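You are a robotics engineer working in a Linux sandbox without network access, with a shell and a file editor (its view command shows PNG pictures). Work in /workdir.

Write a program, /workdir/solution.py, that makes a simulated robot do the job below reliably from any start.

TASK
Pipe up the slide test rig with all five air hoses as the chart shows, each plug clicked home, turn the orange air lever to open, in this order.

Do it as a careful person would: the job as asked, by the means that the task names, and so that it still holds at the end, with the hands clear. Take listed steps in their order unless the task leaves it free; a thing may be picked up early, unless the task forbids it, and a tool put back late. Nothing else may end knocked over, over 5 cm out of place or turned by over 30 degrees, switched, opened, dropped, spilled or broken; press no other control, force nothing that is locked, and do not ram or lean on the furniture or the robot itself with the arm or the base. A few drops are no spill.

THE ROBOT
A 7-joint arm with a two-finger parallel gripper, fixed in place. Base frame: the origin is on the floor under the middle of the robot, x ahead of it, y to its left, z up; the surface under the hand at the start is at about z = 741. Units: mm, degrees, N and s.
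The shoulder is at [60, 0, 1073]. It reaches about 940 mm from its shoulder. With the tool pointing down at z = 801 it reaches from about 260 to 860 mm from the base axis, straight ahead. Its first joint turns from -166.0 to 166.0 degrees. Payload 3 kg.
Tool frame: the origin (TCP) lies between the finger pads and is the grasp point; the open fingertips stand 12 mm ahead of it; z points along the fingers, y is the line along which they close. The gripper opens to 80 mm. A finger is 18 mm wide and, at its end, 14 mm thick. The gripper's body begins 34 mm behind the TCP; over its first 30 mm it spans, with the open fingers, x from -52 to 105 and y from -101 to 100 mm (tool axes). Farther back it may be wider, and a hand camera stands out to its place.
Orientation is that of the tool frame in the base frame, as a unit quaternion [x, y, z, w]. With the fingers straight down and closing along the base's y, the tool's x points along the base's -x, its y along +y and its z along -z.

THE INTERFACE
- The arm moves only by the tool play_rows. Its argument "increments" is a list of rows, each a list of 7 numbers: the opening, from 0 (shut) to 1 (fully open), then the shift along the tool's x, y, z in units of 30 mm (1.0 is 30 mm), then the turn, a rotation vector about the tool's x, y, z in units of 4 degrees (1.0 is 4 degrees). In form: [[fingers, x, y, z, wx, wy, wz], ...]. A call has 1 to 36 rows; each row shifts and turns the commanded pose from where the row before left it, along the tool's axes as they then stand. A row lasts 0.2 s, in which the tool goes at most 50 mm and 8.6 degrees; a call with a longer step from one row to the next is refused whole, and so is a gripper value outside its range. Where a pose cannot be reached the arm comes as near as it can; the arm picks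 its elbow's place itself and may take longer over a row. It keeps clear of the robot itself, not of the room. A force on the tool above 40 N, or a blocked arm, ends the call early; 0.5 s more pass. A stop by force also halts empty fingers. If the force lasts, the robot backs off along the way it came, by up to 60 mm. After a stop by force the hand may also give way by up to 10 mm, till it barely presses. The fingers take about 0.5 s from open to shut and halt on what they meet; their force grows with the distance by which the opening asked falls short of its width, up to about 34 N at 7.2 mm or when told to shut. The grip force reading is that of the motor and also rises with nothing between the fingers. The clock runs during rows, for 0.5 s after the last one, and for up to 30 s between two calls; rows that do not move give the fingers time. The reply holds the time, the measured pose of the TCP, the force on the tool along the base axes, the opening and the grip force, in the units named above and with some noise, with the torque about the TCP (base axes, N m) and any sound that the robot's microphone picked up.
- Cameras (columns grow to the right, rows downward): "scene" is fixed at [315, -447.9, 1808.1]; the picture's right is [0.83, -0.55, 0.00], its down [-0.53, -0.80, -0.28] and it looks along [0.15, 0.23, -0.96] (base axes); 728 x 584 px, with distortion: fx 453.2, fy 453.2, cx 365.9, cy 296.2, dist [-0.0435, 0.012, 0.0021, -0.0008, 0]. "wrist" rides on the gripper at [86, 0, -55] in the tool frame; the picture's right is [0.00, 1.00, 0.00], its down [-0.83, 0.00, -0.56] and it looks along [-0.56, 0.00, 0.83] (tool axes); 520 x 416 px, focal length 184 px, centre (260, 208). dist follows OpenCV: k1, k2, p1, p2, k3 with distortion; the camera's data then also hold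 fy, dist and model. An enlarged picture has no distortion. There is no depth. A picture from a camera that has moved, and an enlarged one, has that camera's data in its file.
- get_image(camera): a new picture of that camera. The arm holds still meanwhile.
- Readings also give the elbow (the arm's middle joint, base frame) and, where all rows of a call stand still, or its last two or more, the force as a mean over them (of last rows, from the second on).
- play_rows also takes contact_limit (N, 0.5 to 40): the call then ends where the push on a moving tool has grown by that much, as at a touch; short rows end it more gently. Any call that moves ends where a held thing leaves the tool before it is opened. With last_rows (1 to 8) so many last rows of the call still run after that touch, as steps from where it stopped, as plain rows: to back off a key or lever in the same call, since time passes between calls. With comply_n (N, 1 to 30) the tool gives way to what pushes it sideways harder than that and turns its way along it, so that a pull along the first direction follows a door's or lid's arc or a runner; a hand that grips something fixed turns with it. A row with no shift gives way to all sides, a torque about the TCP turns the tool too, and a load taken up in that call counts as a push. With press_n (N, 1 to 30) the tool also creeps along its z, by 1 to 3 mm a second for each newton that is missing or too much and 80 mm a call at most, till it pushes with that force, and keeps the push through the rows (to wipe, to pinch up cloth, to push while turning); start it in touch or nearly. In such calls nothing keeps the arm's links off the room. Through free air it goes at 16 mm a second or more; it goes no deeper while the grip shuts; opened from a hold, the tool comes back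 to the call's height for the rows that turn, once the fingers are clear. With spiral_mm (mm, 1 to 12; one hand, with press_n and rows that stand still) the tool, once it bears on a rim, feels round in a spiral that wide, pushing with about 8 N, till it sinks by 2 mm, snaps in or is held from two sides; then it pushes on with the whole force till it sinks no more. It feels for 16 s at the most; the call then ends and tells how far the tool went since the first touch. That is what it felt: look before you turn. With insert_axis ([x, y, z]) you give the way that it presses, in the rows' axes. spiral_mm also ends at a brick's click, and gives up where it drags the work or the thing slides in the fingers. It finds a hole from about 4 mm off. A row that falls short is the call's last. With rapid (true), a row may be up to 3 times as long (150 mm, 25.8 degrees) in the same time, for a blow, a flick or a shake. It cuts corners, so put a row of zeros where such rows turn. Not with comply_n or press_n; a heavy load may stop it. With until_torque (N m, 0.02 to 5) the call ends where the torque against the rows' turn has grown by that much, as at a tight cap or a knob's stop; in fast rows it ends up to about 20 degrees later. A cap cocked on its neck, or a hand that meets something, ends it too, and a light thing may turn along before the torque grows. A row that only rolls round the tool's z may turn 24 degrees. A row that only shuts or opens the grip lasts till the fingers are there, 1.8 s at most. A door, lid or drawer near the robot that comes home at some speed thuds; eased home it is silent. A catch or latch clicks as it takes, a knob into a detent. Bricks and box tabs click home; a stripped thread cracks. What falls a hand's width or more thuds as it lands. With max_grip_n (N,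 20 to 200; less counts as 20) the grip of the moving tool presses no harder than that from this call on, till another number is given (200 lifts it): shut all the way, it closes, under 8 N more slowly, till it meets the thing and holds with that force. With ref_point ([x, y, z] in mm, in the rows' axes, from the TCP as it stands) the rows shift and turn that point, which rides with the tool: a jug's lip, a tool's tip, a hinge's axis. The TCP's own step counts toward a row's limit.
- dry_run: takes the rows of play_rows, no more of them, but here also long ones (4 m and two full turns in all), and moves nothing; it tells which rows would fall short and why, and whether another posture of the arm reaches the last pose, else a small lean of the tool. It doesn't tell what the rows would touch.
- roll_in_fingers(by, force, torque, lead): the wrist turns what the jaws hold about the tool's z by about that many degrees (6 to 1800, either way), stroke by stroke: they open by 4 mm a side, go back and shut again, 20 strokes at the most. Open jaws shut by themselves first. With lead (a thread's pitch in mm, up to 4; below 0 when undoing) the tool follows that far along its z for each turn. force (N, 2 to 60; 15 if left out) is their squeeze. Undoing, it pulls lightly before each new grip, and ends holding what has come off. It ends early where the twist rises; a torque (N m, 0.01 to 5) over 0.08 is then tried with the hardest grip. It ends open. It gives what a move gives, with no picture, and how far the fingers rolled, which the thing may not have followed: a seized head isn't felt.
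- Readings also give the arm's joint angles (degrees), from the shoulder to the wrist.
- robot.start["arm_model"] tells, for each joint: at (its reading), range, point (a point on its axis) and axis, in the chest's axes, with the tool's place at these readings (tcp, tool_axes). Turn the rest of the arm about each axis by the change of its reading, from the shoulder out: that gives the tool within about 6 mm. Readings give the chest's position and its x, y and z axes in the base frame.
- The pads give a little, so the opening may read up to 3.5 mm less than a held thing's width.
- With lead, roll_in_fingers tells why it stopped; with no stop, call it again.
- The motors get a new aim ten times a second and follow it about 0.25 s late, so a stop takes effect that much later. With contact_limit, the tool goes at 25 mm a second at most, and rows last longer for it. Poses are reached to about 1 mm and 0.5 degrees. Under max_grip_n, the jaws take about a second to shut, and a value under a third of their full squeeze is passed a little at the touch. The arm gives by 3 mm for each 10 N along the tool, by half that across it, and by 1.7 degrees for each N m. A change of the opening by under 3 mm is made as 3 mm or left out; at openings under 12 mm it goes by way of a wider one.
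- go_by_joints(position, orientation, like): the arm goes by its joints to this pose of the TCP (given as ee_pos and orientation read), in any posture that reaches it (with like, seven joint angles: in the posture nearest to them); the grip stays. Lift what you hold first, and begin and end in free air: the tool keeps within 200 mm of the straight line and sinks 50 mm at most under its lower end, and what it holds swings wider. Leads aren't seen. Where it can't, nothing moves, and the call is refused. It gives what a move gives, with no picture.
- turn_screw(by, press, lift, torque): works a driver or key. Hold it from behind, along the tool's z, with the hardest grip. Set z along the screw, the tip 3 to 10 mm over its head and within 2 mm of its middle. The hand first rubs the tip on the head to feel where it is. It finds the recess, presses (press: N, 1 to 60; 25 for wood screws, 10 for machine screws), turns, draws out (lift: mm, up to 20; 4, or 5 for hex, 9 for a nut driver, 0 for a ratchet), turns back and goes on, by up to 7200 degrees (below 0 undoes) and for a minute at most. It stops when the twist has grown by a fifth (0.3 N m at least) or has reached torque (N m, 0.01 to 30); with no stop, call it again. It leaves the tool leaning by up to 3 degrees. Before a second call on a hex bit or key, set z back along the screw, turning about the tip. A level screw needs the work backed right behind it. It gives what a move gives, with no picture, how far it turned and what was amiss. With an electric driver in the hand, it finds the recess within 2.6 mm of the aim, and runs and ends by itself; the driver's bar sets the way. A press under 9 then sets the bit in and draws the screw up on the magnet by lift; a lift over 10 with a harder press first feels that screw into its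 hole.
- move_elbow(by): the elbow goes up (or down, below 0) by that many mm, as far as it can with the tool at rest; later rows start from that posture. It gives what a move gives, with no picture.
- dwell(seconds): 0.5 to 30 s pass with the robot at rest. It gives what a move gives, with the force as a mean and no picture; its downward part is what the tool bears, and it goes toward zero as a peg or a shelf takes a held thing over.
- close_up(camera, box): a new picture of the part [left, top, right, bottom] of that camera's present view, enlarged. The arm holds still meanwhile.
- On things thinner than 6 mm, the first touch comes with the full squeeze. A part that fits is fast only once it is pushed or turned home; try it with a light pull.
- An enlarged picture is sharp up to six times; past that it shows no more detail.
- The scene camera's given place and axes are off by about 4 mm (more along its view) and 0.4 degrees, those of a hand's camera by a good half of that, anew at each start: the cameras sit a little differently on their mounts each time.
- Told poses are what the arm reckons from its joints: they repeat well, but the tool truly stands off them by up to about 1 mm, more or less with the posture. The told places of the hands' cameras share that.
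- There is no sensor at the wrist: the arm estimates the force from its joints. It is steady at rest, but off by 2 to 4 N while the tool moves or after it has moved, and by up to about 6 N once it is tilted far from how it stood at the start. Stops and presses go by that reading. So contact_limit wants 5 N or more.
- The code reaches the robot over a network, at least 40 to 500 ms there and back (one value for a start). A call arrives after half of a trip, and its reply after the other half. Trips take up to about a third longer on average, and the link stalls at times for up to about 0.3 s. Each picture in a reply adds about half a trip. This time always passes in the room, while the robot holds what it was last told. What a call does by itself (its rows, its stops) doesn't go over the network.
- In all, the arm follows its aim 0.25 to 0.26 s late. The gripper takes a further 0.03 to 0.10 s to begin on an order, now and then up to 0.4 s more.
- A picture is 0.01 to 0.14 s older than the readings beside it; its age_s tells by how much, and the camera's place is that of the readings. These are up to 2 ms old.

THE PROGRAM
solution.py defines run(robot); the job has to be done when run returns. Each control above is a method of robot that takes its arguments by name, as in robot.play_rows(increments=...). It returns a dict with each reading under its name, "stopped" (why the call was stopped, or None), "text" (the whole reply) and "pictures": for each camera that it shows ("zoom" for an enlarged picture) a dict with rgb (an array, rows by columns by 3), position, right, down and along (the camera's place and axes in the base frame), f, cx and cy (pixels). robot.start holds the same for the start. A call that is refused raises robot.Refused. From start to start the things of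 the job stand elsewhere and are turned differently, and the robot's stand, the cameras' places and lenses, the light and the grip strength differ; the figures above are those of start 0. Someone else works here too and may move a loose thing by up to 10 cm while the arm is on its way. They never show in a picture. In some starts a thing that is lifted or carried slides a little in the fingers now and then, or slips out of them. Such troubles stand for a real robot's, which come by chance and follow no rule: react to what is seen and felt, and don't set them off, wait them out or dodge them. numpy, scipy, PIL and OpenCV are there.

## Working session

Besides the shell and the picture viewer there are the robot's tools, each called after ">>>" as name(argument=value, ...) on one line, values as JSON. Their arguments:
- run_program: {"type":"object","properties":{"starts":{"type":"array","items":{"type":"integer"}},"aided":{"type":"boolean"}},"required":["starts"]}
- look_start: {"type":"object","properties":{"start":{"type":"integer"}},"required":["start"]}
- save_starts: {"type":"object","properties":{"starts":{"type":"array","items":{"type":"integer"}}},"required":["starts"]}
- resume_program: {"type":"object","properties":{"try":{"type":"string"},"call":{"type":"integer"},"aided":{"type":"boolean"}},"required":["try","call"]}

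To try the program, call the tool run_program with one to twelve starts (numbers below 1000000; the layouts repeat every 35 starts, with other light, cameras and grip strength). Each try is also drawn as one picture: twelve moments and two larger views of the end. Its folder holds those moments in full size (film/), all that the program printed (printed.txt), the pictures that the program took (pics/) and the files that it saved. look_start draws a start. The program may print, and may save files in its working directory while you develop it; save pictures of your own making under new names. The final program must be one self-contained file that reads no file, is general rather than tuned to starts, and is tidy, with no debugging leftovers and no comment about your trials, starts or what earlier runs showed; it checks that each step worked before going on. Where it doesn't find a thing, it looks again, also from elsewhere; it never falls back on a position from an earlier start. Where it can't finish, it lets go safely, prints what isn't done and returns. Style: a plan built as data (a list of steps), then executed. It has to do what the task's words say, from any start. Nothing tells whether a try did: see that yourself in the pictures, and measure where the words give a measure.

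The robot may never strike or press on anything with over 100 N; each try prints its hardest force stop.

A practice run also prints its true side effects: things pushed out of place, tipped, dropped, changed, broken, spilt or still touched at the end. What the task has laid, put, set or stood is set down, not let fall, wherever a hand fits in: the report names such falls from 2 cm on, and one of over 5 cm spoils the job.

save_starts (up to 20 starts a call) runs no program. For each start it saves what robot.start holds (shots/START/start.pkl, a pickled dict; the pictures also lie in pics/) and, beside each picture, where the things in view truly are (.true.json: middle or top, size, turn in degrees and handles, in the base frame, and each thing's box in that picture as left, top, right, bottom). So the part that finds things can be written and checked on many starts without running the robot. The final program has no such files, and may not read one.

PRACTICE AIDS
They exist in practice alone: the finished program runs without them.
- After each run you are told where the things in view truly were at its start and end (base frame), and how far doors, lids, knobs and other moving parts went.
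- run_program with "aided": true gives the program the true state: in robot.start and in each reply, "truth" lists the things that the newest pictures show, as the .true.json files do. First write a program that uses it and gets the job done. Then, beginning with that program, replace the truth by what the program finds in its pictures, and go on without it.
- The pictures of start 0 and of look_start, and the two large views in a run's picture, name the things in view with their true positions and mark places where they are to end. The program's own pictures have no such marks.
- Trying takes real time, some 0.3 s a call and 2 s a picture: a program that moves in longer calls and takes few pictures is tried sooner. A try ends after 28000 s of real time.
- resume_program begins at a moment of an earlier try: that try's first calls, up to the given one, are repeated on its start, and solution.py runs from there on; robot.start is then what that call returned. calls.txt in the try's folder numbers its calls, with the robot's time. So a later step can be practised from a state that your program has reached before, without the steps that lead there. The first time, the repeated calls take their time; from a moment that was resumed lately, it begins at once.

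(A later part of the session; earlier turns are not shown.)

```bash
cd /workdir; ls; ls tmp; wc -l src/*; cat src/a_head.py src/b_vision.py
```

```text
pics
runs
shots
solution.py
src
start0
tmp
a.py
adv.py
brief.sh
collect.py
d1.py
dev.py
e.py
geo.py
kin.py
lay.py
lay2.py
lib0.py
lib1.py
m.png
m2.png
mk.sh
mont.py
pc.py
rl.py
sed.py
sheet.py
sheet0.png
sheet1.png
sheet2.png
sheet3.png
sheet4.png
sheet5.png
src_v2
src_v3
sv.py
t1.py
t2.py
t3.py
t4.py
t5.py
t6.py
  120 src/a_head.py
  424 src/b_vision.py
  175 src/c_arm.py
  245 src/d_plan.py
  388 src/e_job.py
  105 src/z_dev.py
 1457 total
"""Pipe up the slide test rig as its chart shows, then open the air lever.

The work is done in the rig's frame: the origin is under port P on the face of
the rig, the first axis (a) runs into the rig, the second (u) to the left along
it, and the third is the height. Lengths are in mm and angles in degrees.
A tool pose is (a, u, z, yaw, tilt); a plug's pose is (a, u, z, heading, pitch).
"""
import itertools
from dataclasses import dataclass

import cv2
import numpy as np
from scipy import ndimage, optimize
from scipy.spatial.transform import Rotation

# The rig, the hoses and the bench.
TABLE_Z = 741.0
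HOSE_Z = TABLE_Z + 3.0
PLUG_Z = TABLE_Z + 6.5
PORT_Z = TABLE_Z + 41.0
RIG_TOP = TABLE_Z + 108.0
PORTS = {"AIR": 350.0, "OPEN A": 250.0, "SHUT A": 170.0, "A2": 70.0, "A4": 35.0,
         "P": 0.0, "B4": -35.0, "B2": -70.0, "SHUT B": -170.0, "OPEN B": -250.0}
CHART = [("yellow", "B4", "OPEN B"), ("yellow", "A4", "OPEN A"), ("blue", "B2", "SHUT B"),
         ("blue", "A2", "SHUT A"), ("red", "P", "AIR")]
PORT_COLOURS = {port: colour for colour, *ports in CHART for port in ports}
HOSE_LENGTH = {"blue": 315.0, "yellow": 455.0, "red": 625.0}
PLUG_HALF = 23.0
SEATED_A = -13.0
MAT_CENTRE = np.array([-175.0, 39.0])
MAT_HALF = np.array([128.0, 418.0])
LEVER_PIVOT = np.array([26.0, 350.0])
LEVER_ARM = 46.0
LEVER_Z = TABLE_Z + 104.0

# The hand, in the tool's frame.
CAMERA_PLACE = np.array([86.0, 0.0, -55.0])
CAMERA_AXES = np.array([[0.0, 1.0, 0.0], [-0.83, 0.0, -0.56], [-0.56, 0.0, 0.83]])
FINGER_WIDTH = 18.0
FINGER_THICKNESS = 14.0


class Setback(Exception):
    """A step did not turn out as planned."""


# ---------------------------------------------------------------- geometry

def unit(heading):
    angle = np.radians(heading)
    return np.stack([np.cos(angle), np.sin(angle)], axis=-1)


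def bearing(vector):
    return np.degrees(np.arctan2(vector[..., 1], vector[..., 0]))


def wrap(angle):
    return (angle + 180.0) % 360.0 - 180.0


def length(vector):
    return np.linalg.norm(vector, axis=-1)


def at_height(points, z):
    points = np.asarray(points, float)
    return np.concatenate([points, np.broadcast_to(z, points.shape[:-1])[..., None]], axis=-1)


def mesh(*axes):
    return np.stack(np.meshgrid(*axes, indexing="ij"), axis=-1)


def lattice(*axes):
    return mesh(*axes).reshape(-1, len(axes)).astype(float)


def tool_axes(yaw, tilt):
    """Fingers down, leaning forward by `tilt`, with the camera behind them."""
    return Rotation.from_euler("ZY", [yaw, -tilt], degrees=True).as_matrix() * [-1, 1, -1]


def plug_axis(pose):
    pitch = np.radians(pose[..., 4])
    return at_height(unit(pose[..., 3]) * np.cos(pitch)[..., None], np.sin(pitch))


def maximise(score, guess, spread, rounds=8, count=240):
    """Cross-entropy search; `score` rates an array of parameter rows."""
    random = np.random.default_rng(0)
    mean, spread = np.array(guess, float), np.array(spread, float)
    cover = np.diag(spread ** 2)
    for _ in range(rounds):
        rows = random.multivariate_normal(mean, cover, count, method="eigh")
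        best = rows[np.argsort(score(rows))[-count // 8:]]
        cover = 0.75 * (best - mean).T @ (best - mean) / len(best) + 0.25 * cover
        mean = best.mean(axis=0)
    return mean, float(score(mean[None])[0])


class Frame:
    """A level frame, placed and turned in the robot's base frame."""

    def __init__(self, x=0.0, y=0.0, yaw=0.0, z=0.0):
        self.origin = np.array([x, y, z], float)
        self.yaw = yaw
        self.axes = Rotation.from_euler("z", yaw, degrees=True).as_matrix()

    def to_base(self, points):
        return self.origin + np.asarray(points) @ self.axes.T

    def from_base(self, points):
        return (np.asarray(points) - self.origin) @ self.axes

    def moved(self, a, u, yaw, z=0.0):
        x, y, height = self.to_base([a, u, z])
        return Frame(x, y, self.yaw + yaw, height)


# ------------------------------------------------------------------ vision

def ramp(values, low, high):
    return np.clip((values - low) / (high - low), 0.0, 1.0)


def lookup(image, pixels):
    """Interpolated values of an image at (column, row) places; 0 outside."""
    return ndimage.map_coordinates(image, [pixels[..., 1], pixels[..., 0]], order=1)


class Camera:
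    """Where a picture was taken from; `mount` corrects the camera's told place."""

    def __init__(self, picture, frame, mount=np.zeros(6)):
        told = np.array([picture[key] for key in ("right", "down", "along")], float)
        self.eye = frame.from_base(np.array(picture["position"]) + mount[:3] @ told)
        self.axes = Rotation.from_rotvec(mount[3:], degrees=True).as_matrix() @ told @ frame.axes
        self.focal = picture["f"]
        self.centre = np.array([picture["cx"], picture["cy"]]) - 0.5
        self.distortion = picture.get("dist")

    def project(self, points):
        local = (points - self.eye) @ self.axes.T
        flat = local[..., :2] / np.maximum(local[..., 2:], 1.0)
        if self.distortion is not None:
            radius = np.minimum((flat ** 2).sum(axis=-1, keepdims=True), 1.5)
            flat = flat * (1 + self.distortion[0] * radius + self.distortion[1] * radius ** 2)
        return flat * self.focal + self.centre

    def cast(self, points, z):
        """Where the lines of sight through these points meet the level z."""
        rays = points - self.eye
        return (self.eye + rays * (z - self.eye[2]) / rays[..., 2:])[..., :2]


class View(Camera):
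    """A picture, with maps of how much each pixel looks like each material."""

    def __init__(self, picture, frame, mount=np.zeros(6)):
        super().__init__(picture, frame, mount)
        self.picture = picture
        red, green, blue = cv2.split(cv2.GaussianBlur(picture["rgb"].astype(np.float32), (0, 0), 0.7))
        top = np.maximum(np.maximum(red, green), blue) + 10.0
        low = np.minimum(np.minimum(red, green), blue) + 10.0
        self.light = np.log(top)
        self.maps = {"blue": ramp((blue - np.maximum(red, green)) / top, 0.10, 0.38),
                     "red": ramp((red - np.maximum(green, blue)) / top, 0.25, 0.55),
                     "yellow": ramp((np.minimum(red, green) - blue) / top, 0.30, 0.58),
                     "orange": ramp(np.minimum((red - green) / top, (red - blue) / top - 0.25), 0.15, 0.3),
                     "green": ramp((green - np.maximum(red, blue)) / top, 0.06, 0.16),
                     "grey": ramp(low / top, 0.50, 0.68),
                     "seen": np.ones_like(top)}
        self.maps["black"] = ramp(self.light - np.median(self.light), -0.25, -0.65)

    def sample(self, name, points):
        return lookup(self.maps[name], self.project(points))


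def find_mat(view):
    """The rig's frame, roughly, from the green mat in a view given in the base frame."""
    cell = 6.0
    grid = mesh(np.arange(-400, 1250, cell), np.arange(-1050, 1050, cell))
    green = view.sample("green", at_height(grid, TABLE_Z))
    best = (0.0, None)
    for yaw in np.arange(-90.0, 90.0, 3.0):
        local = mesh(*[np.arange(-80, 81) * cell] * 2) @ Frame(yaw=yaw).axes[:2, :2]
        beyond = (np.abs(local) - MAT_HALF).max(axis=-1)
        kernel = (beyond < 0) - 2.0 * ((beyond > 10) & (beyond < 40))
        fit = cv2.filter2D(green, -1, kernel.astype(np.float32), borderType=cv2.BORDER_CONSTANT)
        if fit.max() > best[0]:
            best = (fit.max(), [*grid[np.unravel_index(fit.argmax(), fit.shape)], yaw])
    if best[0] * cell ** 2 < 0.35 * 4 * MAT_HALF.prod():
        return None
    steps = np.linspace(-0.97, 0.97, 24)
    rim = np.vstack([lattice([-1, 1], steps), lattice(steps[::2], [-1, 1])])
    outward = np.trunc(rim)

    def contrast(rows):
        total = 0.0
        for offset in (-8.0, -2.0, 2.0, 8.0):
            a, u = (rim * MAT_HALF + offset * outward).T
            points = (rows[:, None, :2] + a[:, None] * unit(rows[:, None, 2])
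                      + u[:, None] * unit(rows[:, None, 2] + 90))
            total = total - np.sign(offset) * view.sample("green", at_height(points, TABLE_Z)).mean(axis=1)
        return total

    (x, y, yaw), _ = maximise(contrast, best[1], [8, 8, 1.5])
    if unit(yaw) @ [x, y] < 0:
        yaw += 180.0
    return Frame(x, y, wrap(yaw)).moved(*-MAT_CENTRE, 0.0)


def bore_contrast(view, places):
    """How much darker a bore at each place would be than its rim, all the way round."""
    circle = np.insert(unit(np.arange(0, 360, 22.5)), 0, 0.0, axis=1)
    rim, edge, core = (lookup(view.light, view.project(places[..., None, :] + radius * circle))
                       for radius in (3.65, 2.75, 1.2))
    step = rim - (2 * edge + core) / 3
    return step.mean(axis=-1) - 0.5 * step.std(axis=-1)


def find_port_row(view):
    """The shift along a and u that brings the valve block's five ports to where they are seen."""
    shifts = lattice(np.arange(-30, 30, 1.0), np.arange(-22, 22, 0.7), [0])
    row = lattice([0], [u for u in PORTS.values() if abs(u) < 100], [PORT_Z])
    contrast = np.clip(bore_contrast(view, shifts[:, None] + row), -0.2, 0.6).mean(axis=1)
    return shifts[contrast.argmax(), :2] if contrast.max() > 0.2 else None


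def find_bore(view, u, within):
    """The place on the rig's face where the bore of the port near u is seen, or None."""
    steps = np.arange(-within, within + 0.1, 0.5)
    places = lattice([0], u + steps, PORT_Z + steps)
    start = places[bore_contrast(view, places).argmax()]
    place, contrast = maximise(lambda rows: bore_contrast(view, rows), start, [0, 0.3, 0.3], 4, 80)
    return place if contrast > 0.15 else None


def adjust(frame, mount, sightings):
    """The rig's frame and the camera's mount that best fit (picture, port's u, pixel) sightings."""
    def misfit(values):
        trial = frame.moved(*values[:4])
        errors = [(Camera(picture, trial, values[4:]).project(np.array([0, u, PORT_Z])) - pixel)
                  * 1000.0 / picture["f"] for picture, u, pixel in sightings]
        return np.concatenate([*errors, [trial.origin[2] / 1.5], values[4:7] / 2.5, values[7:] / 0.3])

    fit = optimize.least_squares(misfit, np.r_[0, 0, 0, 0, mount], loss="soft_l1", x_scale="jac")
    return frame.moved(*fit.x[:4]), fit.x[4:], np.median(np.abs(fit.fun))


def plug_points(view, poses, points):
    """Places on plugs from rows of (distance toward the tip, radius, angle from the side in view)."""
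    centre, axis = poses[:, None, :3], plug_axis(poses)[:, None]
    side = np.cross(axis, view.eye - centre)
    side /= length(side)[..., None]
    near, across = (points[:, 1:2] * unit(points[:, 2])).T
    return centre + points[:, :1] * axis + near[:, None] * np.cross(side, axis) + across[:, None] * side


PLUG_PARTS = {"body": lattice([-12, -7, -2, 3], [6.5], [-55, -20, 20, 55]),
              "flank": lattice([-12, -7, -2, 3], [8.5], [-90, 90]),
              "sleeve": lattice([8, 11.5], [6.5], [-45, -15, 15, 45]),
              "boot": lattice([-21, -19], [3.3], [-30, 0, 30]),
              "hose": lattice([-28, -26], [2.2], [0])}


def plug_likeness(view, colour, poses):
    """How well plugs at these poses match the picture, from 0 to 1."""
    def share(name, part):
        return view.sample(name, plug_points(view, poses, PLUG_PARTS[part])).mean(axis=1)

    body = share(colour, "body")
    sleeve = (share("grey", "sleeve") + 1 - share(colour, "sleeve") - share("green", "sleeve")) / 2
    boot = (share("black", "boot") + 1 - share(colour, "boot")) / 2
    outline = (share(colour, "hose") + 1 - share(colour, "flank")) / 2
    return (body ** 2 * np.prod(0.2 + 0.8 * np.clip([sleeve, boot, outline], 0, 1), axis=0)) ** 0.4


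def plug_outline(view, pose, held):
    """Points just inside and just outside the visible outline of a plug's coloured body."""
    to_eye = view.eye - pose[:3]
    along = to_eye @ plug_axis(pose)
    aside = np.sqrt(to_eye @ to_eye - along ** 2)
    gap = max(0.3, 2.0 * length(to_eye) / view.focal)
    lengthwise = np.array([gap * length(to_eye) / aside, 0, 0])
    radial = np.array([0, gap, 0])
    arc = np.linspace(-55, 55, 9)
    grazing = np.degrees(np.arccos(6.5 / aside))
    parts = [(lattice([5.5], [6.35], arc), lengthwise),
             (lattice([-13.8] if held else np.linspace(-13, 4, 6), [6.35], [-grazing, grazing]), radial)]
    if along < -1.2 * aside:
        flanks = np.arange(90, 141, 7.0)
        parts += [(lattice([-14], [6.33], np.r_[flanks, -flanks]), radial),
                  (lattice([-15], [4.2], np.linspace(-90, 90, 9)), -radial)]
    else:
        parts += [(lattice([-15], [5.0 if along < -15 else 6.0], arc), -lengthwise)]
    return (np.vstack([points - step for points, step in parts]),
            np.vstack([points + step for points, step in parts]))


def fit_plug(view, colour, pose, spread, held=False):
    """The pose near the given one whose outline fits best, and how sharp that fit is (0 to 1)."""
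    inner, outer = plug_outline(view, pose, held)
    start, spread = np.array(pose, float), np.array(spread, float)
    scale = view.focal / length(view.eye - pose[:3])
    for blur, share in ((0.5 * spread[:3].max() * scale, 1.0), (1.2, 0.4)):
        image = cv2.GaussianBlur(view.maps[colour], (0, 0), blur)

        def contrast(poses):
            inside, outside = (lookup(image, view.project(plug_points(view, poses, points)))
                               for points in (inner, outer))
            stray = (((poses - start) / np.maximum(spread, 1e-3)) ** 2).sum(axis=1)
            return (inside - outside).mean(axis=1) - 0.002 * stray / blur

        pose, sharpness = maximise(contrast, pose, spread * share, 10)
    return pose, sharpness


class Sheet:
    """A view laid flat on the table, one cell to the millimetre."""

    def __init__(self, view, low, high):
        self.view, self.low = view, np.array(low, float)
        points = at_height(mesh(np.arange(low[0], high[0]), np.arange(low[1], high[1])), HOSE_Z)
        pixels = view.project(points).astype(np.float32)
        self.maps = {name: cv2.remap(view.maps[name], pixels, None, cv2.INTER_LINEAR)
                     for name in (*HOSE_LENGTH, "seen")}

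    def other_than(self, colour):
        return sum(self.maps[name] for name in HOSE_LENGTH if name != colour)

    def cells(self, points):
        return (points - self.low)[..., ::-1]

    def read(self, image, points):
        return lookup(image, self.cells(points))

    def draw(self, image, points, width, value):
        line = np.round(self.cells(points) * 8).astype(np.int32)
        cv2.polylines(image, [line], False, value, int(width), shift=3)


def find_plugs(sheet, colour):
    """The poses of the plugs of one colour that lie on the table."""
    view, tint, plugs = sheet.view, sheet.maps[colour].copy(), []
    for _ in range(16):
        bulk = cv2.GaussianBlur(tint, (0, 0), 4.5)
        if bulk.max() < 0.55:
            break
        peak = np.unravel_index(bulk.argmax(), bulk.shape) + sheet.low
        trials = lattice(peak[0] + np.arange(-6, 7, 3), peak[1] + np.arange(-6, 7, 3),
                         [PLUG_Z], np.arange(-180, 180, 15), [0])
        trials[:, :2] += 5.0 * unit(trials[:, 3])
        pose, likeness = maximise(lambda poses: plug_likeness(view, colour, poses),
                                  trials[plug_likeness(view, colour, trials).argmax()], [1.5, 1.5, 0, 8, 0], 4, 120)
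        if likeness > 0.7 and pose[0] < -8 and all(length(pose[:2] - other[:2]) > 10 for other in plugs):
            plugs.append(fit_plug(view, colour, pose, [1, 1, 0, 3, 0])[0])
            sheet.draw(tint, pose[:2] + np.array([[-11.0], [1.0]]) * unit(pose[3]), 13, 0.0)
        else:
            sheet.draw(tint, np.array([peak, peak]), 12, 0.0)
    return plugs


def trace_hose(sheet, colour, start, heading, goals, limit=np.inf, step=4.0):
    """Follow a hose from a plug's boot by a beam search.

    `goals` are the (place, heading) of the other boots. Gives the cheapest path to each goal
    that is reached, as {index: (cost, path)}, and under None the part that is clearly seen.
    """
    own = cv2.GaussianBlur(sheet.maps[colour], (0, 0), 1.2)
    others = sheet.other_than(colour)
    for place, toward in goals:
        body = place + np.array([[12.0], [32.0]]) * unit(toward)
        sheet.draw(own, body, 15, 0.0)
        sheet.draw(others, body, 15, 0.7)
    toll = np.minimum(1.0 - np.minimum(own / 0.85, 1.0), 1.0 - 0.7 * np.minimum(others, 1.0))
    turns = np.array([-36, -22, -12, -5, 0, 5, 12, 22, 36.0])
    paths, headings, costs = np.array([[start]]), np.array([heading]), np.zeros(1)
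    results = {None: (0.0, paths[0])}
    full = HOSE_LENGTH[colour]
    for count in range(1, int(min(1.2 * full, limit) / step)):
        parent = np.repeat(np.arange(len(paths)), len(turns))
        turn = np.tile(turns, len(paths))
        headings = headings[parent] + turn
        tips = paths[parent, -1] + step * unit(headings)
        costs = costs[parent] + 1.0 - sheet.read(1.0 - toll, tips) + 0.8 * (turn / 36) ** 2
        order = np.argsort(costs)
        keys = np.round(at_height(tips / 2.5, headings / 20))[order] @ [1e6, 1e3, 1]
        keep = order[np.sort(np.unique(keys, return_index=True)[1])[:160]]
        paths = np.concatenate([paths[parent[keep]], tips[keep, None]], axis=1)
        headings, costs = headings[keep], costs[keep]
        if count * step < full and costs[0] - 0.5 * count < results[None][0]:
            results[None] = (costs[0] - 0.5 * count, paths[0])
        for index, (place, toward) in enumerate(goals):
            arrived = (length(paths[:, -1] - place) < 5) & (np.abs(wrap(headings - toward)) < 60)
            if arrived.any():
                cost = costs[arrived.argmax()] + 0.1 * abs(count * step - full)
                if cost < results.get(index, (0.45 * full / step,))[0]:
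                    results[index] = (cost, paths[arrived.argmax()])
    return results


@dataclass(eq=False)
class End:
    """One plug of a hose, and the port that it sits in, if any."""
    pose: np.ndarray
    port: str = None
    seen: bool = True

    def point(self, along):
        return self.pose[:3] + along * plug_axis(self.pose)


@dataclass(eq=False)
class Hose:
    """`path` runs from the first end's boot to the last one's; `whole` if it was seen all the way.

    `covered` marks the nodes of the path that another strand lies across.
    """
    colour: str
    ends: list
    path: np.ndarray
    whole: bool
    covered: np.ndarray = None

    @property
    def arcs(self):
        return np.r_[0, np.cumsum(length(np.diff(self.path, axis=0)))]

    def node(self, end):
        return 0 if end is self.ends[0] else len(self.path) - 1

    def slack(self, end):
        """The length of hose from this end to each node."""
        return np.abs(self.arcs - self.arcs[self.node(end)])

    def least_slack(self, end):
        """The same, allowing that the trace may have changed strands where the hose meets itself."""
        slack = self.slack(end)
        nearest = np.where(length(self.path[:, None] - self.path) < 14, slack, np.inf).min(axis=1)
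        return (nearest + np.abs(slack[:, None] - slack)).min(axis=1)

    def leaving(self, end):
        return self.path if end is self.ends[0] else self.path[::-1]


def retrace(sheet, hose, node):
    """The stretch of a hose about one node of its path, in a new view, and that node's number in it."""
    known = hose.path[max(node - 2, 0):node + 3]
    tint = cv2.GaussianBlur(sheet.maps[hose.colour], (0, 0), 1.5)
    shifts = lattice(np.arange(-15, 16), np.arange(-15, 16))
    match = sheet.read(tint, known + shifts[:, None]).mean(axis=1)
    best = (match - 0.01 * length(shifts)).argmax()
    if match[best] < 0.5:
        raise Setback(f"the {hose.colour} hose is no longer where it was")
    back, onward = (trace_hose(sheet, hose.colour, hose.path[node] + shifts[best],
                               bearing(known[-1] - known[0]) + turn, [], 44)[None][1] for turn in (180, 0))
    return np.vstack([back[::-1], onward[1:]]), len(back) - 1


def seated_pose(port):
    return np.array([SEATED_A, PORTS[port], PORT_Z, 0.0, 0.0])


def find_in_port(view, colour, port):
    """The pose of a plug of this colour that sticks in the port, or None."""
    trials = seated_pose(port) + lattice(np.arange(-10, 3, 2), [-1.5, 0, 1.5], [0], [0], [0])
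    likeness = view.sample(colour, plug_points(view, trials, PLUG_PARTS["body"])).mean(axis=1)
    likeness += plug_likeness(view, colour, trials)
    if likeness.max() < 1.3:
        return None
    pose, sharpness = fit_plug(view, colour, trials[likeness.argmax()], [1.5, 1, 0, 1, 0])
    return pose if sharpness > 0.25 else None


def pair_ends(sheet, colour, ends):
    """The hoses that these plugs belong to."""
    boots = [sheet.view.cast(end.point(-PLUG_HALF - 1), HOSE_Z) for end in ends]
    traces, links = [], []
    for index, end in enumerate(ends):
        goals = [(boot, other.pose[3]) for boot, other in zip(boots, ends)]
        traces.append(trace_hose(sheet, colour, boots[index], end.pose[3] + 180, goals))
        links += [(cost, index, other, path) for other, (cost, path) in traces[-1].items()
                  if other not in (None, index)]
    for index, other in itertools.combinations(range(len(ends)), 2):
        first, second = traces[index][None][1], traces[other][None][1]
        path = np.vstack([first, second[::-1]])
        if length(np.diff(path, axis=0)).sum() < 1.15 * HOSE_LENGTH[colour]:
            links.append((1000 + length(first[-1] - second[-1]), index, other, path))
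    hoses, free = [], set(range(len(ends)))
    for cost, index, other, path in sorted(links, key=lambda link: link[0]):
        if {index, other} <= free:
            free -= {index, other}
            hoses.append(Hose(colour, [ends[index], ends[other]], path, cost < 1000))
    for index in free:
        path = traces[index][None][1]
        heading = bearing(path[-1] - path[max(len(path) - 4, 0)])
        hidden = End(np.r_[path[-1] + PLUG_HALF * unit(heading), PLUG_Z, heading, 0], seen=False)
        hoses.append(Hose(colour, [ends[index], hidden], path, False))
    return hoses


class Scene:
    """The plugs and hoses in one view of the table; `ports` gives the colour for each port."""

    def __init__(self, view, low, high, ports):
        self.sheet = Sheet(view, low, high)
        self.ends = {colour: [] for colour in HOSE_LENGTH}
        for port, colour in ports.items():
            pose = find_in_port(view, colour, port)
            if pose is not None:
                self.ends[colour].append(End(pose, port))
        for colour, ends in self.ends.items():
            taken = [view.cast(end.pose[:3], PLUG_Z) for end in ends]
            ends += [End(pose) for pose in find_plugs(self.sheet, colour)
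                     if all(length(pose[:2] - place) > 14 for place in taken)]

    def hoses(self, colour):
        hoses = pair_ends(self.sheet, colour, self.ends[colour])
        for hose in hoses:
            hose.covered = self.sheet.read(self.sheet.other_than(colour), hose.path) > 0.5
            for other in hoses:
                touching = length(hose.path[:, None] - other.path) < 5
                if other is hose:
                    touching &= np.abs(hose.arcs[:, None] - hose.arcs) > 40
                hose.covered |= touching.any(axis=1)
        return hoses

    def clutter(self, colour, own_path, own_ends=()):
        """A map of what lies on the table, but for the given part of a hose; plugs weigh more."""
        sheet = self.sheet
        own = sheet.maps[colour].copy()
        sheet.draw(own, own_path, 9, 0.0)
        for end in own_ends:
            sheet.draw(own, np.array([end.point(-17)[:2], end.point(5)[:2]]), 19, 0.0)
        image = np.minimum(own + sheet.other_than(colour), 1.0)
        for end in itertools.chain(*self.ends.values()):
            if end.port is None and end not in own_ends:
                sheet.draw(image, np.array([end.point(-20)[:2], end.point(20)[:2]]), 5, 3.0)
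                sheet.draw(image, np.array([end.point(-10)[:2], end.point(9)[:2]]), 12, 3.0)
        return image
```

```bash
cd /workdir; cat src/c_arm.py src/d_plan.py
```

```text
# --------------------------------------------------------------------- arm

class Joints:
    """The arm's kinematics, to tell which poses it takes with its elbow up."""

    def __init__(self, start):
        model, chest = start["arm_model"], np.array(start["chest position"])
        self.at, self.range = np.array(model["at"]), np.array(model["range"])
        self.points, self.tcp = np.array(model["point"]) + chest, np.array(model["tcp"]) + chest
        self.axes = np.array(model["axis"]) / length(np.array(model["axis"]))[:, None]
        self.tool = np.array(model["tool_axes"]).T

    def forward(self, angles):
        """The tool's place and axes, and their Jacobian."""
        turns = Rotation.from_rotvec(self.axes * (angles - self.at)[:, None], degrees=True).as_matrix()
        turn, shift, axes, points = np.eye(3), np.zeros(3), [], []
        for axis, point, step in zip(self.axes, self.points, turns):
            axes.append(turn @ axis)
            points.append(turn @ point + shift)
            shift, turn = shift + turn @ (point - step @ point), turn @ step
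        place, axes = turn @ self.tcp + shift, np.array(axes)
        return place, turn @ self.tool, np.vstack([np.cross(axes, place - points).T, 200 * axes.T])

    def solve(self, place, yaw, tilt):
        """Joint angles, with the arm in one upright plane, that come nearest to a base-frame pose.

        Gives None if the pose is out of reach, or if its sideways lean would wring the wrist.
        """
        azimuth = bearing(place - self.points[0])
        outward, sideways = tilt * unit(yaw - azimuth)
        axes = tool_axes(azimuth, outward)
        angles = np.array([azimuth, 25, 0, 120, 0, 35, 0])
        for _ in range(25):
            now, turned, jacobian = self.forward(angles)
            error = np.r_[place - now, 200 * Rotation.from_matrix(axes @ turned.T).as_rotvec()]
            if length(error) < 3.0:
                angles[6] += azimuth - yaw
                spare = np.minimum(angles - self.range[:, 0], self.range[:, 1] - angles)
                wring = np.degrees(np.arctan2(abs(sideways), max(angles[5], 6.0)))
                return angles if spare.min() > 8 and wring < min(55, spare[6] + 15) else None
            jacobian[:, [2, 4]] = 0.0
            change = jacobian.T @ np.linalg.solve(jacobian @ jacobian.T + 100 * np.eye(6), error)
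            angles = angles + np.clip(np.degrees(change), -20, 20)
        return None


class Arm:
    """Moves the tool and takes pictures, in the rig's frame."""

    def __init__(self, robot):
        self.robot = robot
        self.joints = Joints(robot.start)
        self.frame, self.mount = Frame(), np.zeros(6)
        self.reading = robot.start
        self.opening = robot.start["grip_width"]
        self.aim = np.zeros(5)
        self.sounds = ""

    def call(self, control, **arguments):
        try:
            reply = getattr(self.robot, control)(**arguments)
        except self.robot.Refused as refusal:
            raise Setback(f"{control} was refused: {refusal}") from refusal
        self.sounds += "".join(line for line in reply["text"].splitlines() if line.startswith("heard"))
        if "ee_pos" in reply:
            self.reading = reply
        return reply

    def heard(self, sound):
        """Whether this sound came since the last time of asking."""
        answer = sound in self.sounds
        self.sounds = self.sounds.replace(sound, "")
        return answer

    @property
    def width(self):
        return self.reading["grip_width"]

    @property
    def force(self):
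        return np.array(self.reading["contact_force"]) @ self.frame.axes

    @property
    def pose(self):
        axes = self.frame.axes.T @ Rotation.from_quat(self.reading["orientation"]).as_matrix()
        yaw = self.aim[3] + wrap(bearing(-axes[:, 0]) - self.aim[3])
        return np.r_[self.frame.from_base(self.reading["ee_pos"]), yaw, -np.degrees(np.arcsin(axes[2, 0]))]

    def in_base(self, pose):
        return self.frame.to_base(pose[:3]), self.frame.axes @ tool_axes(*pose[3:])

    def posture(self, pose):
        return self.joints.solve(self.frame.to_base(pose[:3]), pose[3] + self.frame.yaw, pose[4])

    def rows(self, poses, pace, loaded=False):
        """Rows through the poses, at `pace` mm a row (one number, or one for each pose).

        With `loaded` they go on from the last aim, which a load keeps the tool away from.
        """
        if loaded:
            before, (place, axes) = self.aim, self.in_base(self.aim)
        else:
            before, place = self.pose, np.array(self.reading["ee_pos"])
            axes = Rotation.from_quat(self.reading["orientation"]).as_matrix()
        rows = []
        for pose, step in zip(np.array(poses, float), np.broadcast_to(pace, len(poses))):
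            change = pose - before
            count = int(np.ceil(max(length(change[:3]) / step, length(change[3:]) / 8, 1)))
            for index in range(1, count + 1):
                next_place, next_axes = self.in_base(before + change * index / count)
                turn = Rotation.from_matrix(axes.T @ next_axes).as_rotvec(degrees=True)
                shift = axes.T @ (next_place - place)
                rows.append([self.opening / 80, *(shift / 30).tolist(), *(turn / 4).tolist()])
                place, axes = next_place, next_axes
            before = pose
        return rows

    def can_follow(self, *poses):
        return "fall short" not in self.call("dry_run", increments=self.rows(poses, 60)[:36])["text"]

    def move(self, *poses, pace=48.0, opening=None, rest=0, loaded=False, **limits):
        """Go through the poses and rest for so many rows. Gives False if the arm was stopped."""
        self.opening = self.opening if opening is None else float(opening)
        rows = self.rows(poses, pace, loaded) + [[self.opening / 80] + [0] * 6] * rest
        self.aim = np.array(poses[-1], float) if poses else self.aim
        for first in range(0, len(rows), 36):
            if self.call("play_rows", increments=rows[first:first + 36], **limits)["stopped"]:
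                self.aim = self.pose
                return False
        return True

    def travel(self, *poses, **options):
        """Move through free air, and make sure of having arrived."""
        self.move(*poses, **options)
        miss = self.pose - poses[-1]
        if length(miss[:3]) > 5 or length(miss[3:]) > 4:
            raise Setback(f"the arm did not arrive ({self.reading['stopped']})")

    def swing(self, pose):
        """Go to a pose high above the bench by the joints, ending with the elbow up."""
        place, axes = self.in_base(pose)
        like = self.posture(pose)
        posture = {} if like is None else {"like": like.tolist()}
        self.call("go_by_joints", position=place.tolist(),
                  orientation=Rotation.from_matrix(axes).as_quat().tolist(), **posture)
        self.aim = np.array(pose, float)

    def grip(self, opening):
        return self.move(opening=opening, rest=1)

    def view(self, picture):
        return View(picture, self.frame, self.mount)

    def zoom(self, box):
        return self.call("close_up", camera="wrist", box=[int(side) for side in box])["pictures"]["zoom"]

    def look_at(self, points):
        """An enlarged view from the hand of the part of its picture that holds these points."""
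        wrist = self.robot.start["pictures"]["wrist"]
        rows, columns = wrist["rgb"].shape[:2]
        pose = self.pose
        axes = tool_axes(*pose[3:])
        local = ((points - pose[:3]) @ axes - CAMERA_PLACE) @ CAMERA_AXES.T
        pixels = local[:, :2] / local[:, 2:] * wrist["f"] + [wrist["cx"], wrist["cy"]]
        size = np.array([columns, rows])
        half = size / 2 * np.clip((np.ptp(pixels, axis=0) / size).max(), 1 / 6, 1)
        middle = np.clip((pixels.min(axis=0) + pixels.max(axis=0)) / 2, half, size - half)
        return self.view(self.zoom([*(middle - half), *(middle + half)]))

    def look_wide(self):
        """Two enlarged halves of the hand's picture, joined."""
        left, right = self.zoom([10, 45, 260, 245]), self.zoom([260, 45, 510, 245])
        return self.view({**left, "rgb": np.hstack([left["rgb"], right["rgb"]])})


# ---------------------------------------------------------------- planning

HAND = np.vstack([lattice([-18, 18], np.linspace(-101, 101, 21), [-34]),
                  lattice([-26, 26], [-101, 101], [-70, -100]),
                  lattice([-52, -31], [-16, 0, 16], [-45, -82]),
                  lattice([91], [-25, -12, 0, 12, 25], [-52]),
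                  lattice([107], [-25, 25], [-73])])
HOLD_AT = -7.0
GOOD_ENOUGH = 5.0


@dataclass
class Grasp:
    cost: float
    pose: np.ndarray
    opening: float
    flipped: bool = False


class Hold:
    """How a plug sits in the jaws."""

    def __init__(self, tool, plug):
        self.offset = (plug[:3] - tool[:3]) @ tool_axes(*tool[3:])
        self.turn = wrap(plug[3:] - tool[3:])

    @classmethod
    def as_planned(cls, tool):
        return cls(tool, np.r_[tool[:2] - HOLD_AT * unit(tool[3]), PLUG_Z, tool[3], 0])

    def plug(self, tool):
        return np.r_[tool[:3] + tool_axes(*tool[3:]) @ self.offset, tool[3:] + self.turn]

    def tool(self, tip, heading, tilt):
        """The tool's pose that puts the plug's tip at a place."""
        pose = np.r_[0, 0, 0, heading - self.turn[0], tilt]
        return pose + np.r_[tip - End(self.plug(pose)).point(PLUG_HALF), 0, 0]

    def tilt_for(self, port):
        """The tool's lean for pushing the plug into this port, or None if it needs a new grip."""
        tilt = np.clip(-self.turn[1], least_tilt(port), 27)
        ahead, _, height, _, pitch = self.plug(np.array([0, 0, 0, 0, tilt]))
        return tilt if abs(pitch) < 4.5 and 2.5 < ahead < 14 and -13 < height < 1 else None


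def touch_height(tilt):
    """The tool's height when its fingertips touch the mat."""
    return TABLE_Z + 1.2 + unit(tilt) @ [12.0, FINGER_WIDTH / 2]


def least_tilt(port):
    """The lean that keeps the hand's body off the valves and the lever when a plug goes home."""
    return 16.0 if port == "AIR" else 5.0 if 0 < abs(PORTS[port]) < 100 else 0.0


def best_tilt(port):
    return max(least_tilt(port) + 4, 12.0)


def hand_is_clear(pose, opening, plugged):
    """Whether the hand keeps off the rig and off the plugs in it."""
    reach = opening / 2 + FINGER_THICKNESS
    fingers = lattice([-9, 9], [-reach, -opening / 2, opening / 2, reach], [12, -15])
    a, u, z = (pose[:3] + np.vstack([HAND, fingers]) @ tool_axes(*pose[3:]).T).T
    hit = (a > -5) & (z < RIG_TOP)
    for port in plugged:
        hit |= (a > -40) & (np.abs(u - PORTS[port]) < 13) & (z < PORT_Z + 9.5)
    return not hit.any()


def jaw_clutter(sheet, clutter, own, place, yaw, opening):
    """The cost of other things lying within the jaws, and of the thing itself lying under a finger."""
    reach = opening / 2 + FINGER_THICKNESS + 1
    local = lattice(np.arange(-10.0, 10.1, 2), np.arange(-reach, reach + 0.1, 1.5))
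    points = place + local[:, :1] * unit(yaw) + local[:, 1:] * unit(yaw + 90)
    under = np.abs(local[:, 1]) > opening / 2 - 1
    return 0.4 * (sheet.read(clutter, points).sum() + sheet.read(own, points[under]).sum())


def snag_cost(hose, node, targets):
    """The cost of carrying a node of a hose to each target, back over a strand that covers the hose near by."""
    crossings = hose.path[hose.covered] - hose.path[node]
    nearness = ramp(np.abs(hose.arcs[hose.covered] - hose.arcs[node]), 130, 70)
    beyond = (targets - hose.path[node]) @ crossings.T >= (crossings ** 2).sum(axis=1)
    return 7.0 * (beyond * nearness).max(axis=-1, initial=0.0)


def plug_grasps(scene, colour, end, stub, port):
    """Ways to take a plug from the table.

    Near the rig the hand comes down askew and the closing jaws turn the plug. A plug that points
    away from the rig is taken the wrong way round, to be laid down better.
    """
    sheet = scene.sheet
    clutter = scene.clutter(colour, stub, [end])
    own = np.zeros_like(clutter)
    sheet.draw(own, stub, 5, 1.0)
    options = []
    for skew, slide, flipped in itertools.product((0, -15, 15, -30, 30, -42, 42, -52, 52), (0, -3, 3), (False, True)):
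        place = end.point(HOLD_AT + slide + abs(skew) / 12)[:2]
        yaw = wrap(end.pose[3] + skew + 180 * flipped)
        cosine, sine = unit(abs(skew))
        opening = min((FINGER_WIDTH * sine + 13) / cosine, 46) + 8
        cost = jaw_clutter(sheet, clutter, own, place, yaw, opening) + (skew / 30) ** 2 + 0.1 * abs(slide)
        for tilt in (0.0, 12.0) if flipped else (best_tilt(port), best_tilt(port) - 3, 5.0, 0.0, 23.0):
            extra = 4.0 if flipped else 1.5 if tilt < least_tilt(port) else 0.05 * abs(best_tilt(port) - tilt)
            options.append(Grasp(cost + extra, np.r_[place, touch_height(tilt) + 1.3, yaw, tilt], opening, flipped))
    return options


def feasible(arm, options, plugged):
    """The grasps that the hand has room and reach for, the cheapest first."""
    for grasp in sorted(options, key=lambda option: option.cost):
        if hand_is_clear(grasp.pose, grasp.opening, plugged) and arm.posture(grasp.pose) is not None:
            yield grasp


def hose_grasps(scene, colour, path, node):
    """Ways to pinch a hose at one node of its path."""
    sheet = scene.sheet
    near = path[max(node - 10, 0):node + 11]
    clutter = scene.clutter(colour, near)
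    own = np.zeros_like(clutter)
    sheet.draw(own, near, 5, 1.0)
    heading = bearing(path[min(node + 2, len(path) - 1)] - path[max(node - 2, 0)])
    options = []
    for skew, turn in itertools.product((0, -25, 25, -45, 45, -58, 58, -67, 67), (0, 180)):
        yaw = wrap(heading + skew + turn)
        cosine, sine = unit(abs(skew))
        opening = (FINGER_WIDTH * sine + 5) / cosine + 12
        cost = jaw_clutter(sheet, clutter, own, path[node], yaw, opening) + (skew / 40) ** 2 + (yaw / 150) ** 2
        for tilt in (0.0, 14.0, 25.0):
            options.append(Grasp(cost + tilt / 25, np.r_[path[node], touch_height(tilt) + 0.3, yaw, tilt], opening))
    return options


def place_cost(sheet, crowd, centres, headings):
    """How awkward it would be to take plugs that lie at these places."""
    cosine, sine = np.abs(np.moveaxis(unit(headings), -1, 0))
    room = np.maximum(101 * sine + 20 * cosine, 55) + 20
    cost = (np.maximum(room + centres[..., 0], 0) / 20) ** 2
    cost += (np.maximum(-centres[..., 0] - 280, 0) / 15) ** 2
    cost += (np.maximum(np.abs(centres[..., 1] - 60) - 360, 0) / 20) ** 2
    cost += 3.0 * ramp(np.abs(wrap(headings)), 85, 135)
    return cost + sum(weight * sheet.read(crowd, centres - behind * unit(headings))
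                      for behind, weight in ((5, 36.0), (40, 10.0), (70, 6.0)))


def trail(end, slack, start, targets):
    """Where a plug ends up, and its heading, when its hose is drawn from start to each target."""
    boot = np.tile(end.point(-PLUG_HALF)[:2], (len(targets), 1))
    centre = np.tile(end.pose[:2], (len(targets), 1))
    slack = max(0.93 * slack, length(boot[0] - start))
    for share in np.linspace(0.05, 1, 20):
        hand = start + share * (targets - start)
        span = length(boot - hand)[:, None]
        boot = hand + (boot - hand) * np.minimum(slack / span, 1.0)
        centre = boot + PLUG_HALF * (centre - boot) / length(centre - boot)[:, None]
    return centre, bearing(centre - boot)


def plan_tug(arm, scene, hose, plugged, setbacks):
    """Where to pinch a hose and where to draw it so that its loose plugs come to lie well.

    Gives the node of the hose's path, the grasp and the tool's pose at the end, or None.
    """
    sheet, path = scene.sheet, hose.path
    crowd = cv2.GaussianBlur(scene.clutter(hose.colour, path, hose.ends), (0, 0), 15)
    slacks = [hose.least_slack(end) if end.port else hose.slack(end) for end in hose.ends]
    shifts = np.vstack([far * unit(np.arange(0, 360, 20)) for far in (45, 75, 110, 150, 200, 250)])
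    plans = []
    for node in range(3, len(path) - 3, 3):
        legs = [(end, slack[node]) for end, slack in zip(hose.ends, slacks)]
        if any(end.port and slack < 100 for end, slack in legs) or path[node, 0] < -330:
            continue
        grasp = next(feasible(arm, hose_grasps(scene, hose.colour, path, node), plugged), None)
        if grasp is None:
            continue
        targets = path[node] + shifts
        cost = grasp.cost + setbacks(path[node]) + length(shifts) / 120 + snag_cost(hose, node, targets)
        cost += 100.0 * (np.abs(targets - [-192, 40]) > [123, 480]).any(axis=1)
        turns, weights, centres, idle = 0.0, 0.0, [], 1.0
        for end, slack in legs:
            boot = end.point(-PLUG_HALF)[:2]
            if end.port:
                cost += 100.0 * (length(targets - boot) > np.maximum(0.85 * slack - 15, length(path[node] - boot)))
                continue
            centre, heading = trail(end, slack, path[node], targets)
            unmoved = ramp(length(centre - end.pose[:2]), 35, 15)
            cost += np.maximum(place_cost(sheet, crowd, centre, heading), 6.0 * unmoved) + min(slack, 160) / 80
            idle = idle * unmoved
            turns = turns + wrap(bearing(centre - targets) - bearing(end.pose[:2] - path[node])) / slack ** 2
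            weights += 1 / slack ** 2
            centres.append(centre)
        cost += 20.0 * idle
        if len(centres) == 2:
            cost += 4.0 * ramp(length(centres[0] - centres[1]), 45, 20)
        for index in np.argsort(cost)[:8]:
            yaw = grasp.pose[3] + turns[index] / weights
            plans.append((cost[index], node, grasp, np.r_[targets[index], touch_height(0) + 6, yaw, 0]))
    for cost, node, grasp, goal in sorted(plans, key=lambda plan: plan[0]):
        goal[3] = np.clip(goal[3], -95, 130)
        if cost < 100 and hand_is_clear(goal, 20, plugged) and arm.posture(goal) is not None:
            return node, grasp, goal
    return None


def free_spots(scene, hose, end, near, headings, setbacks):
    """Rows of (cost, a, u, heading) for laying down the plug `end`, the best first."""
    crowd = cv2.GaussianBlur(scene.clutter(hose.colour, hose.path, hose.ends), (0, 0), 15)
    spots = lattice(np.arange(-280, -69, 15), near[1] + np.arange(-150, 151, 15), headings)
    places, headings = spots[:, :2], spots[:, 2]
    cost = place_cost(scene.sheet, crowd, places, headings) + np.abs(wrap(headings)) / 40
    cost += length(places - near) / 80 + setbacks(places)
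    for other in hose.ends:
        if other.port:
            span = length(places - PLUG_HALF * unit(headings) - other.point(-PLUG_HALF)[:2])
            cost += 100.0 * (span > HOSE_LENGTH[hose.colour] - 70)
        elif other is not end:
            cost += 5.0 * ramp(length(places - other.pose[:2]), 70, 30)
    return np.c_[cost, spots][np.argsort(cost)[:600]]


def crosses_itself(hose, end, port):
    """Whether carrying this plug to the port first would lay the hose across its other half."""
    other, = (other for other in hose.ends if other is not end)
    if other.port:
        return False
    start, way = end.pose[:2], np.array([-110, PORTS[port]]) - end.pose[:2]
    sweep = start + np.linspace(0, 1, 30)[:, None] * way
    return length(sweep[:, None] - np.vstack([hose.leaving(other)[:25], other.point(15)[:2]])).min() < 20


def assign_ports(hose, ports):
    """Pairs of a loose plug and its port, chosen so that the hose will not cross itself."""
    free = [port for port in sorted(ports, key=PORTS.get) if all(end.port != port for end in hose.ends)]
    loose = [end for end in hose.ends if end.port is None]
    if len(loose) == 2:
        first, last = (end.pose[3] for end in hose.ends)
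        headings = np.r_[first + 180, bearing(np.diff(hose.path[::2], axis=0)), last]
        if wrap(np.diff(headings)).sum() + wrap(first) - wrap(last) > 0:
            free.reverse()
    return list(zip(loose, free))
```

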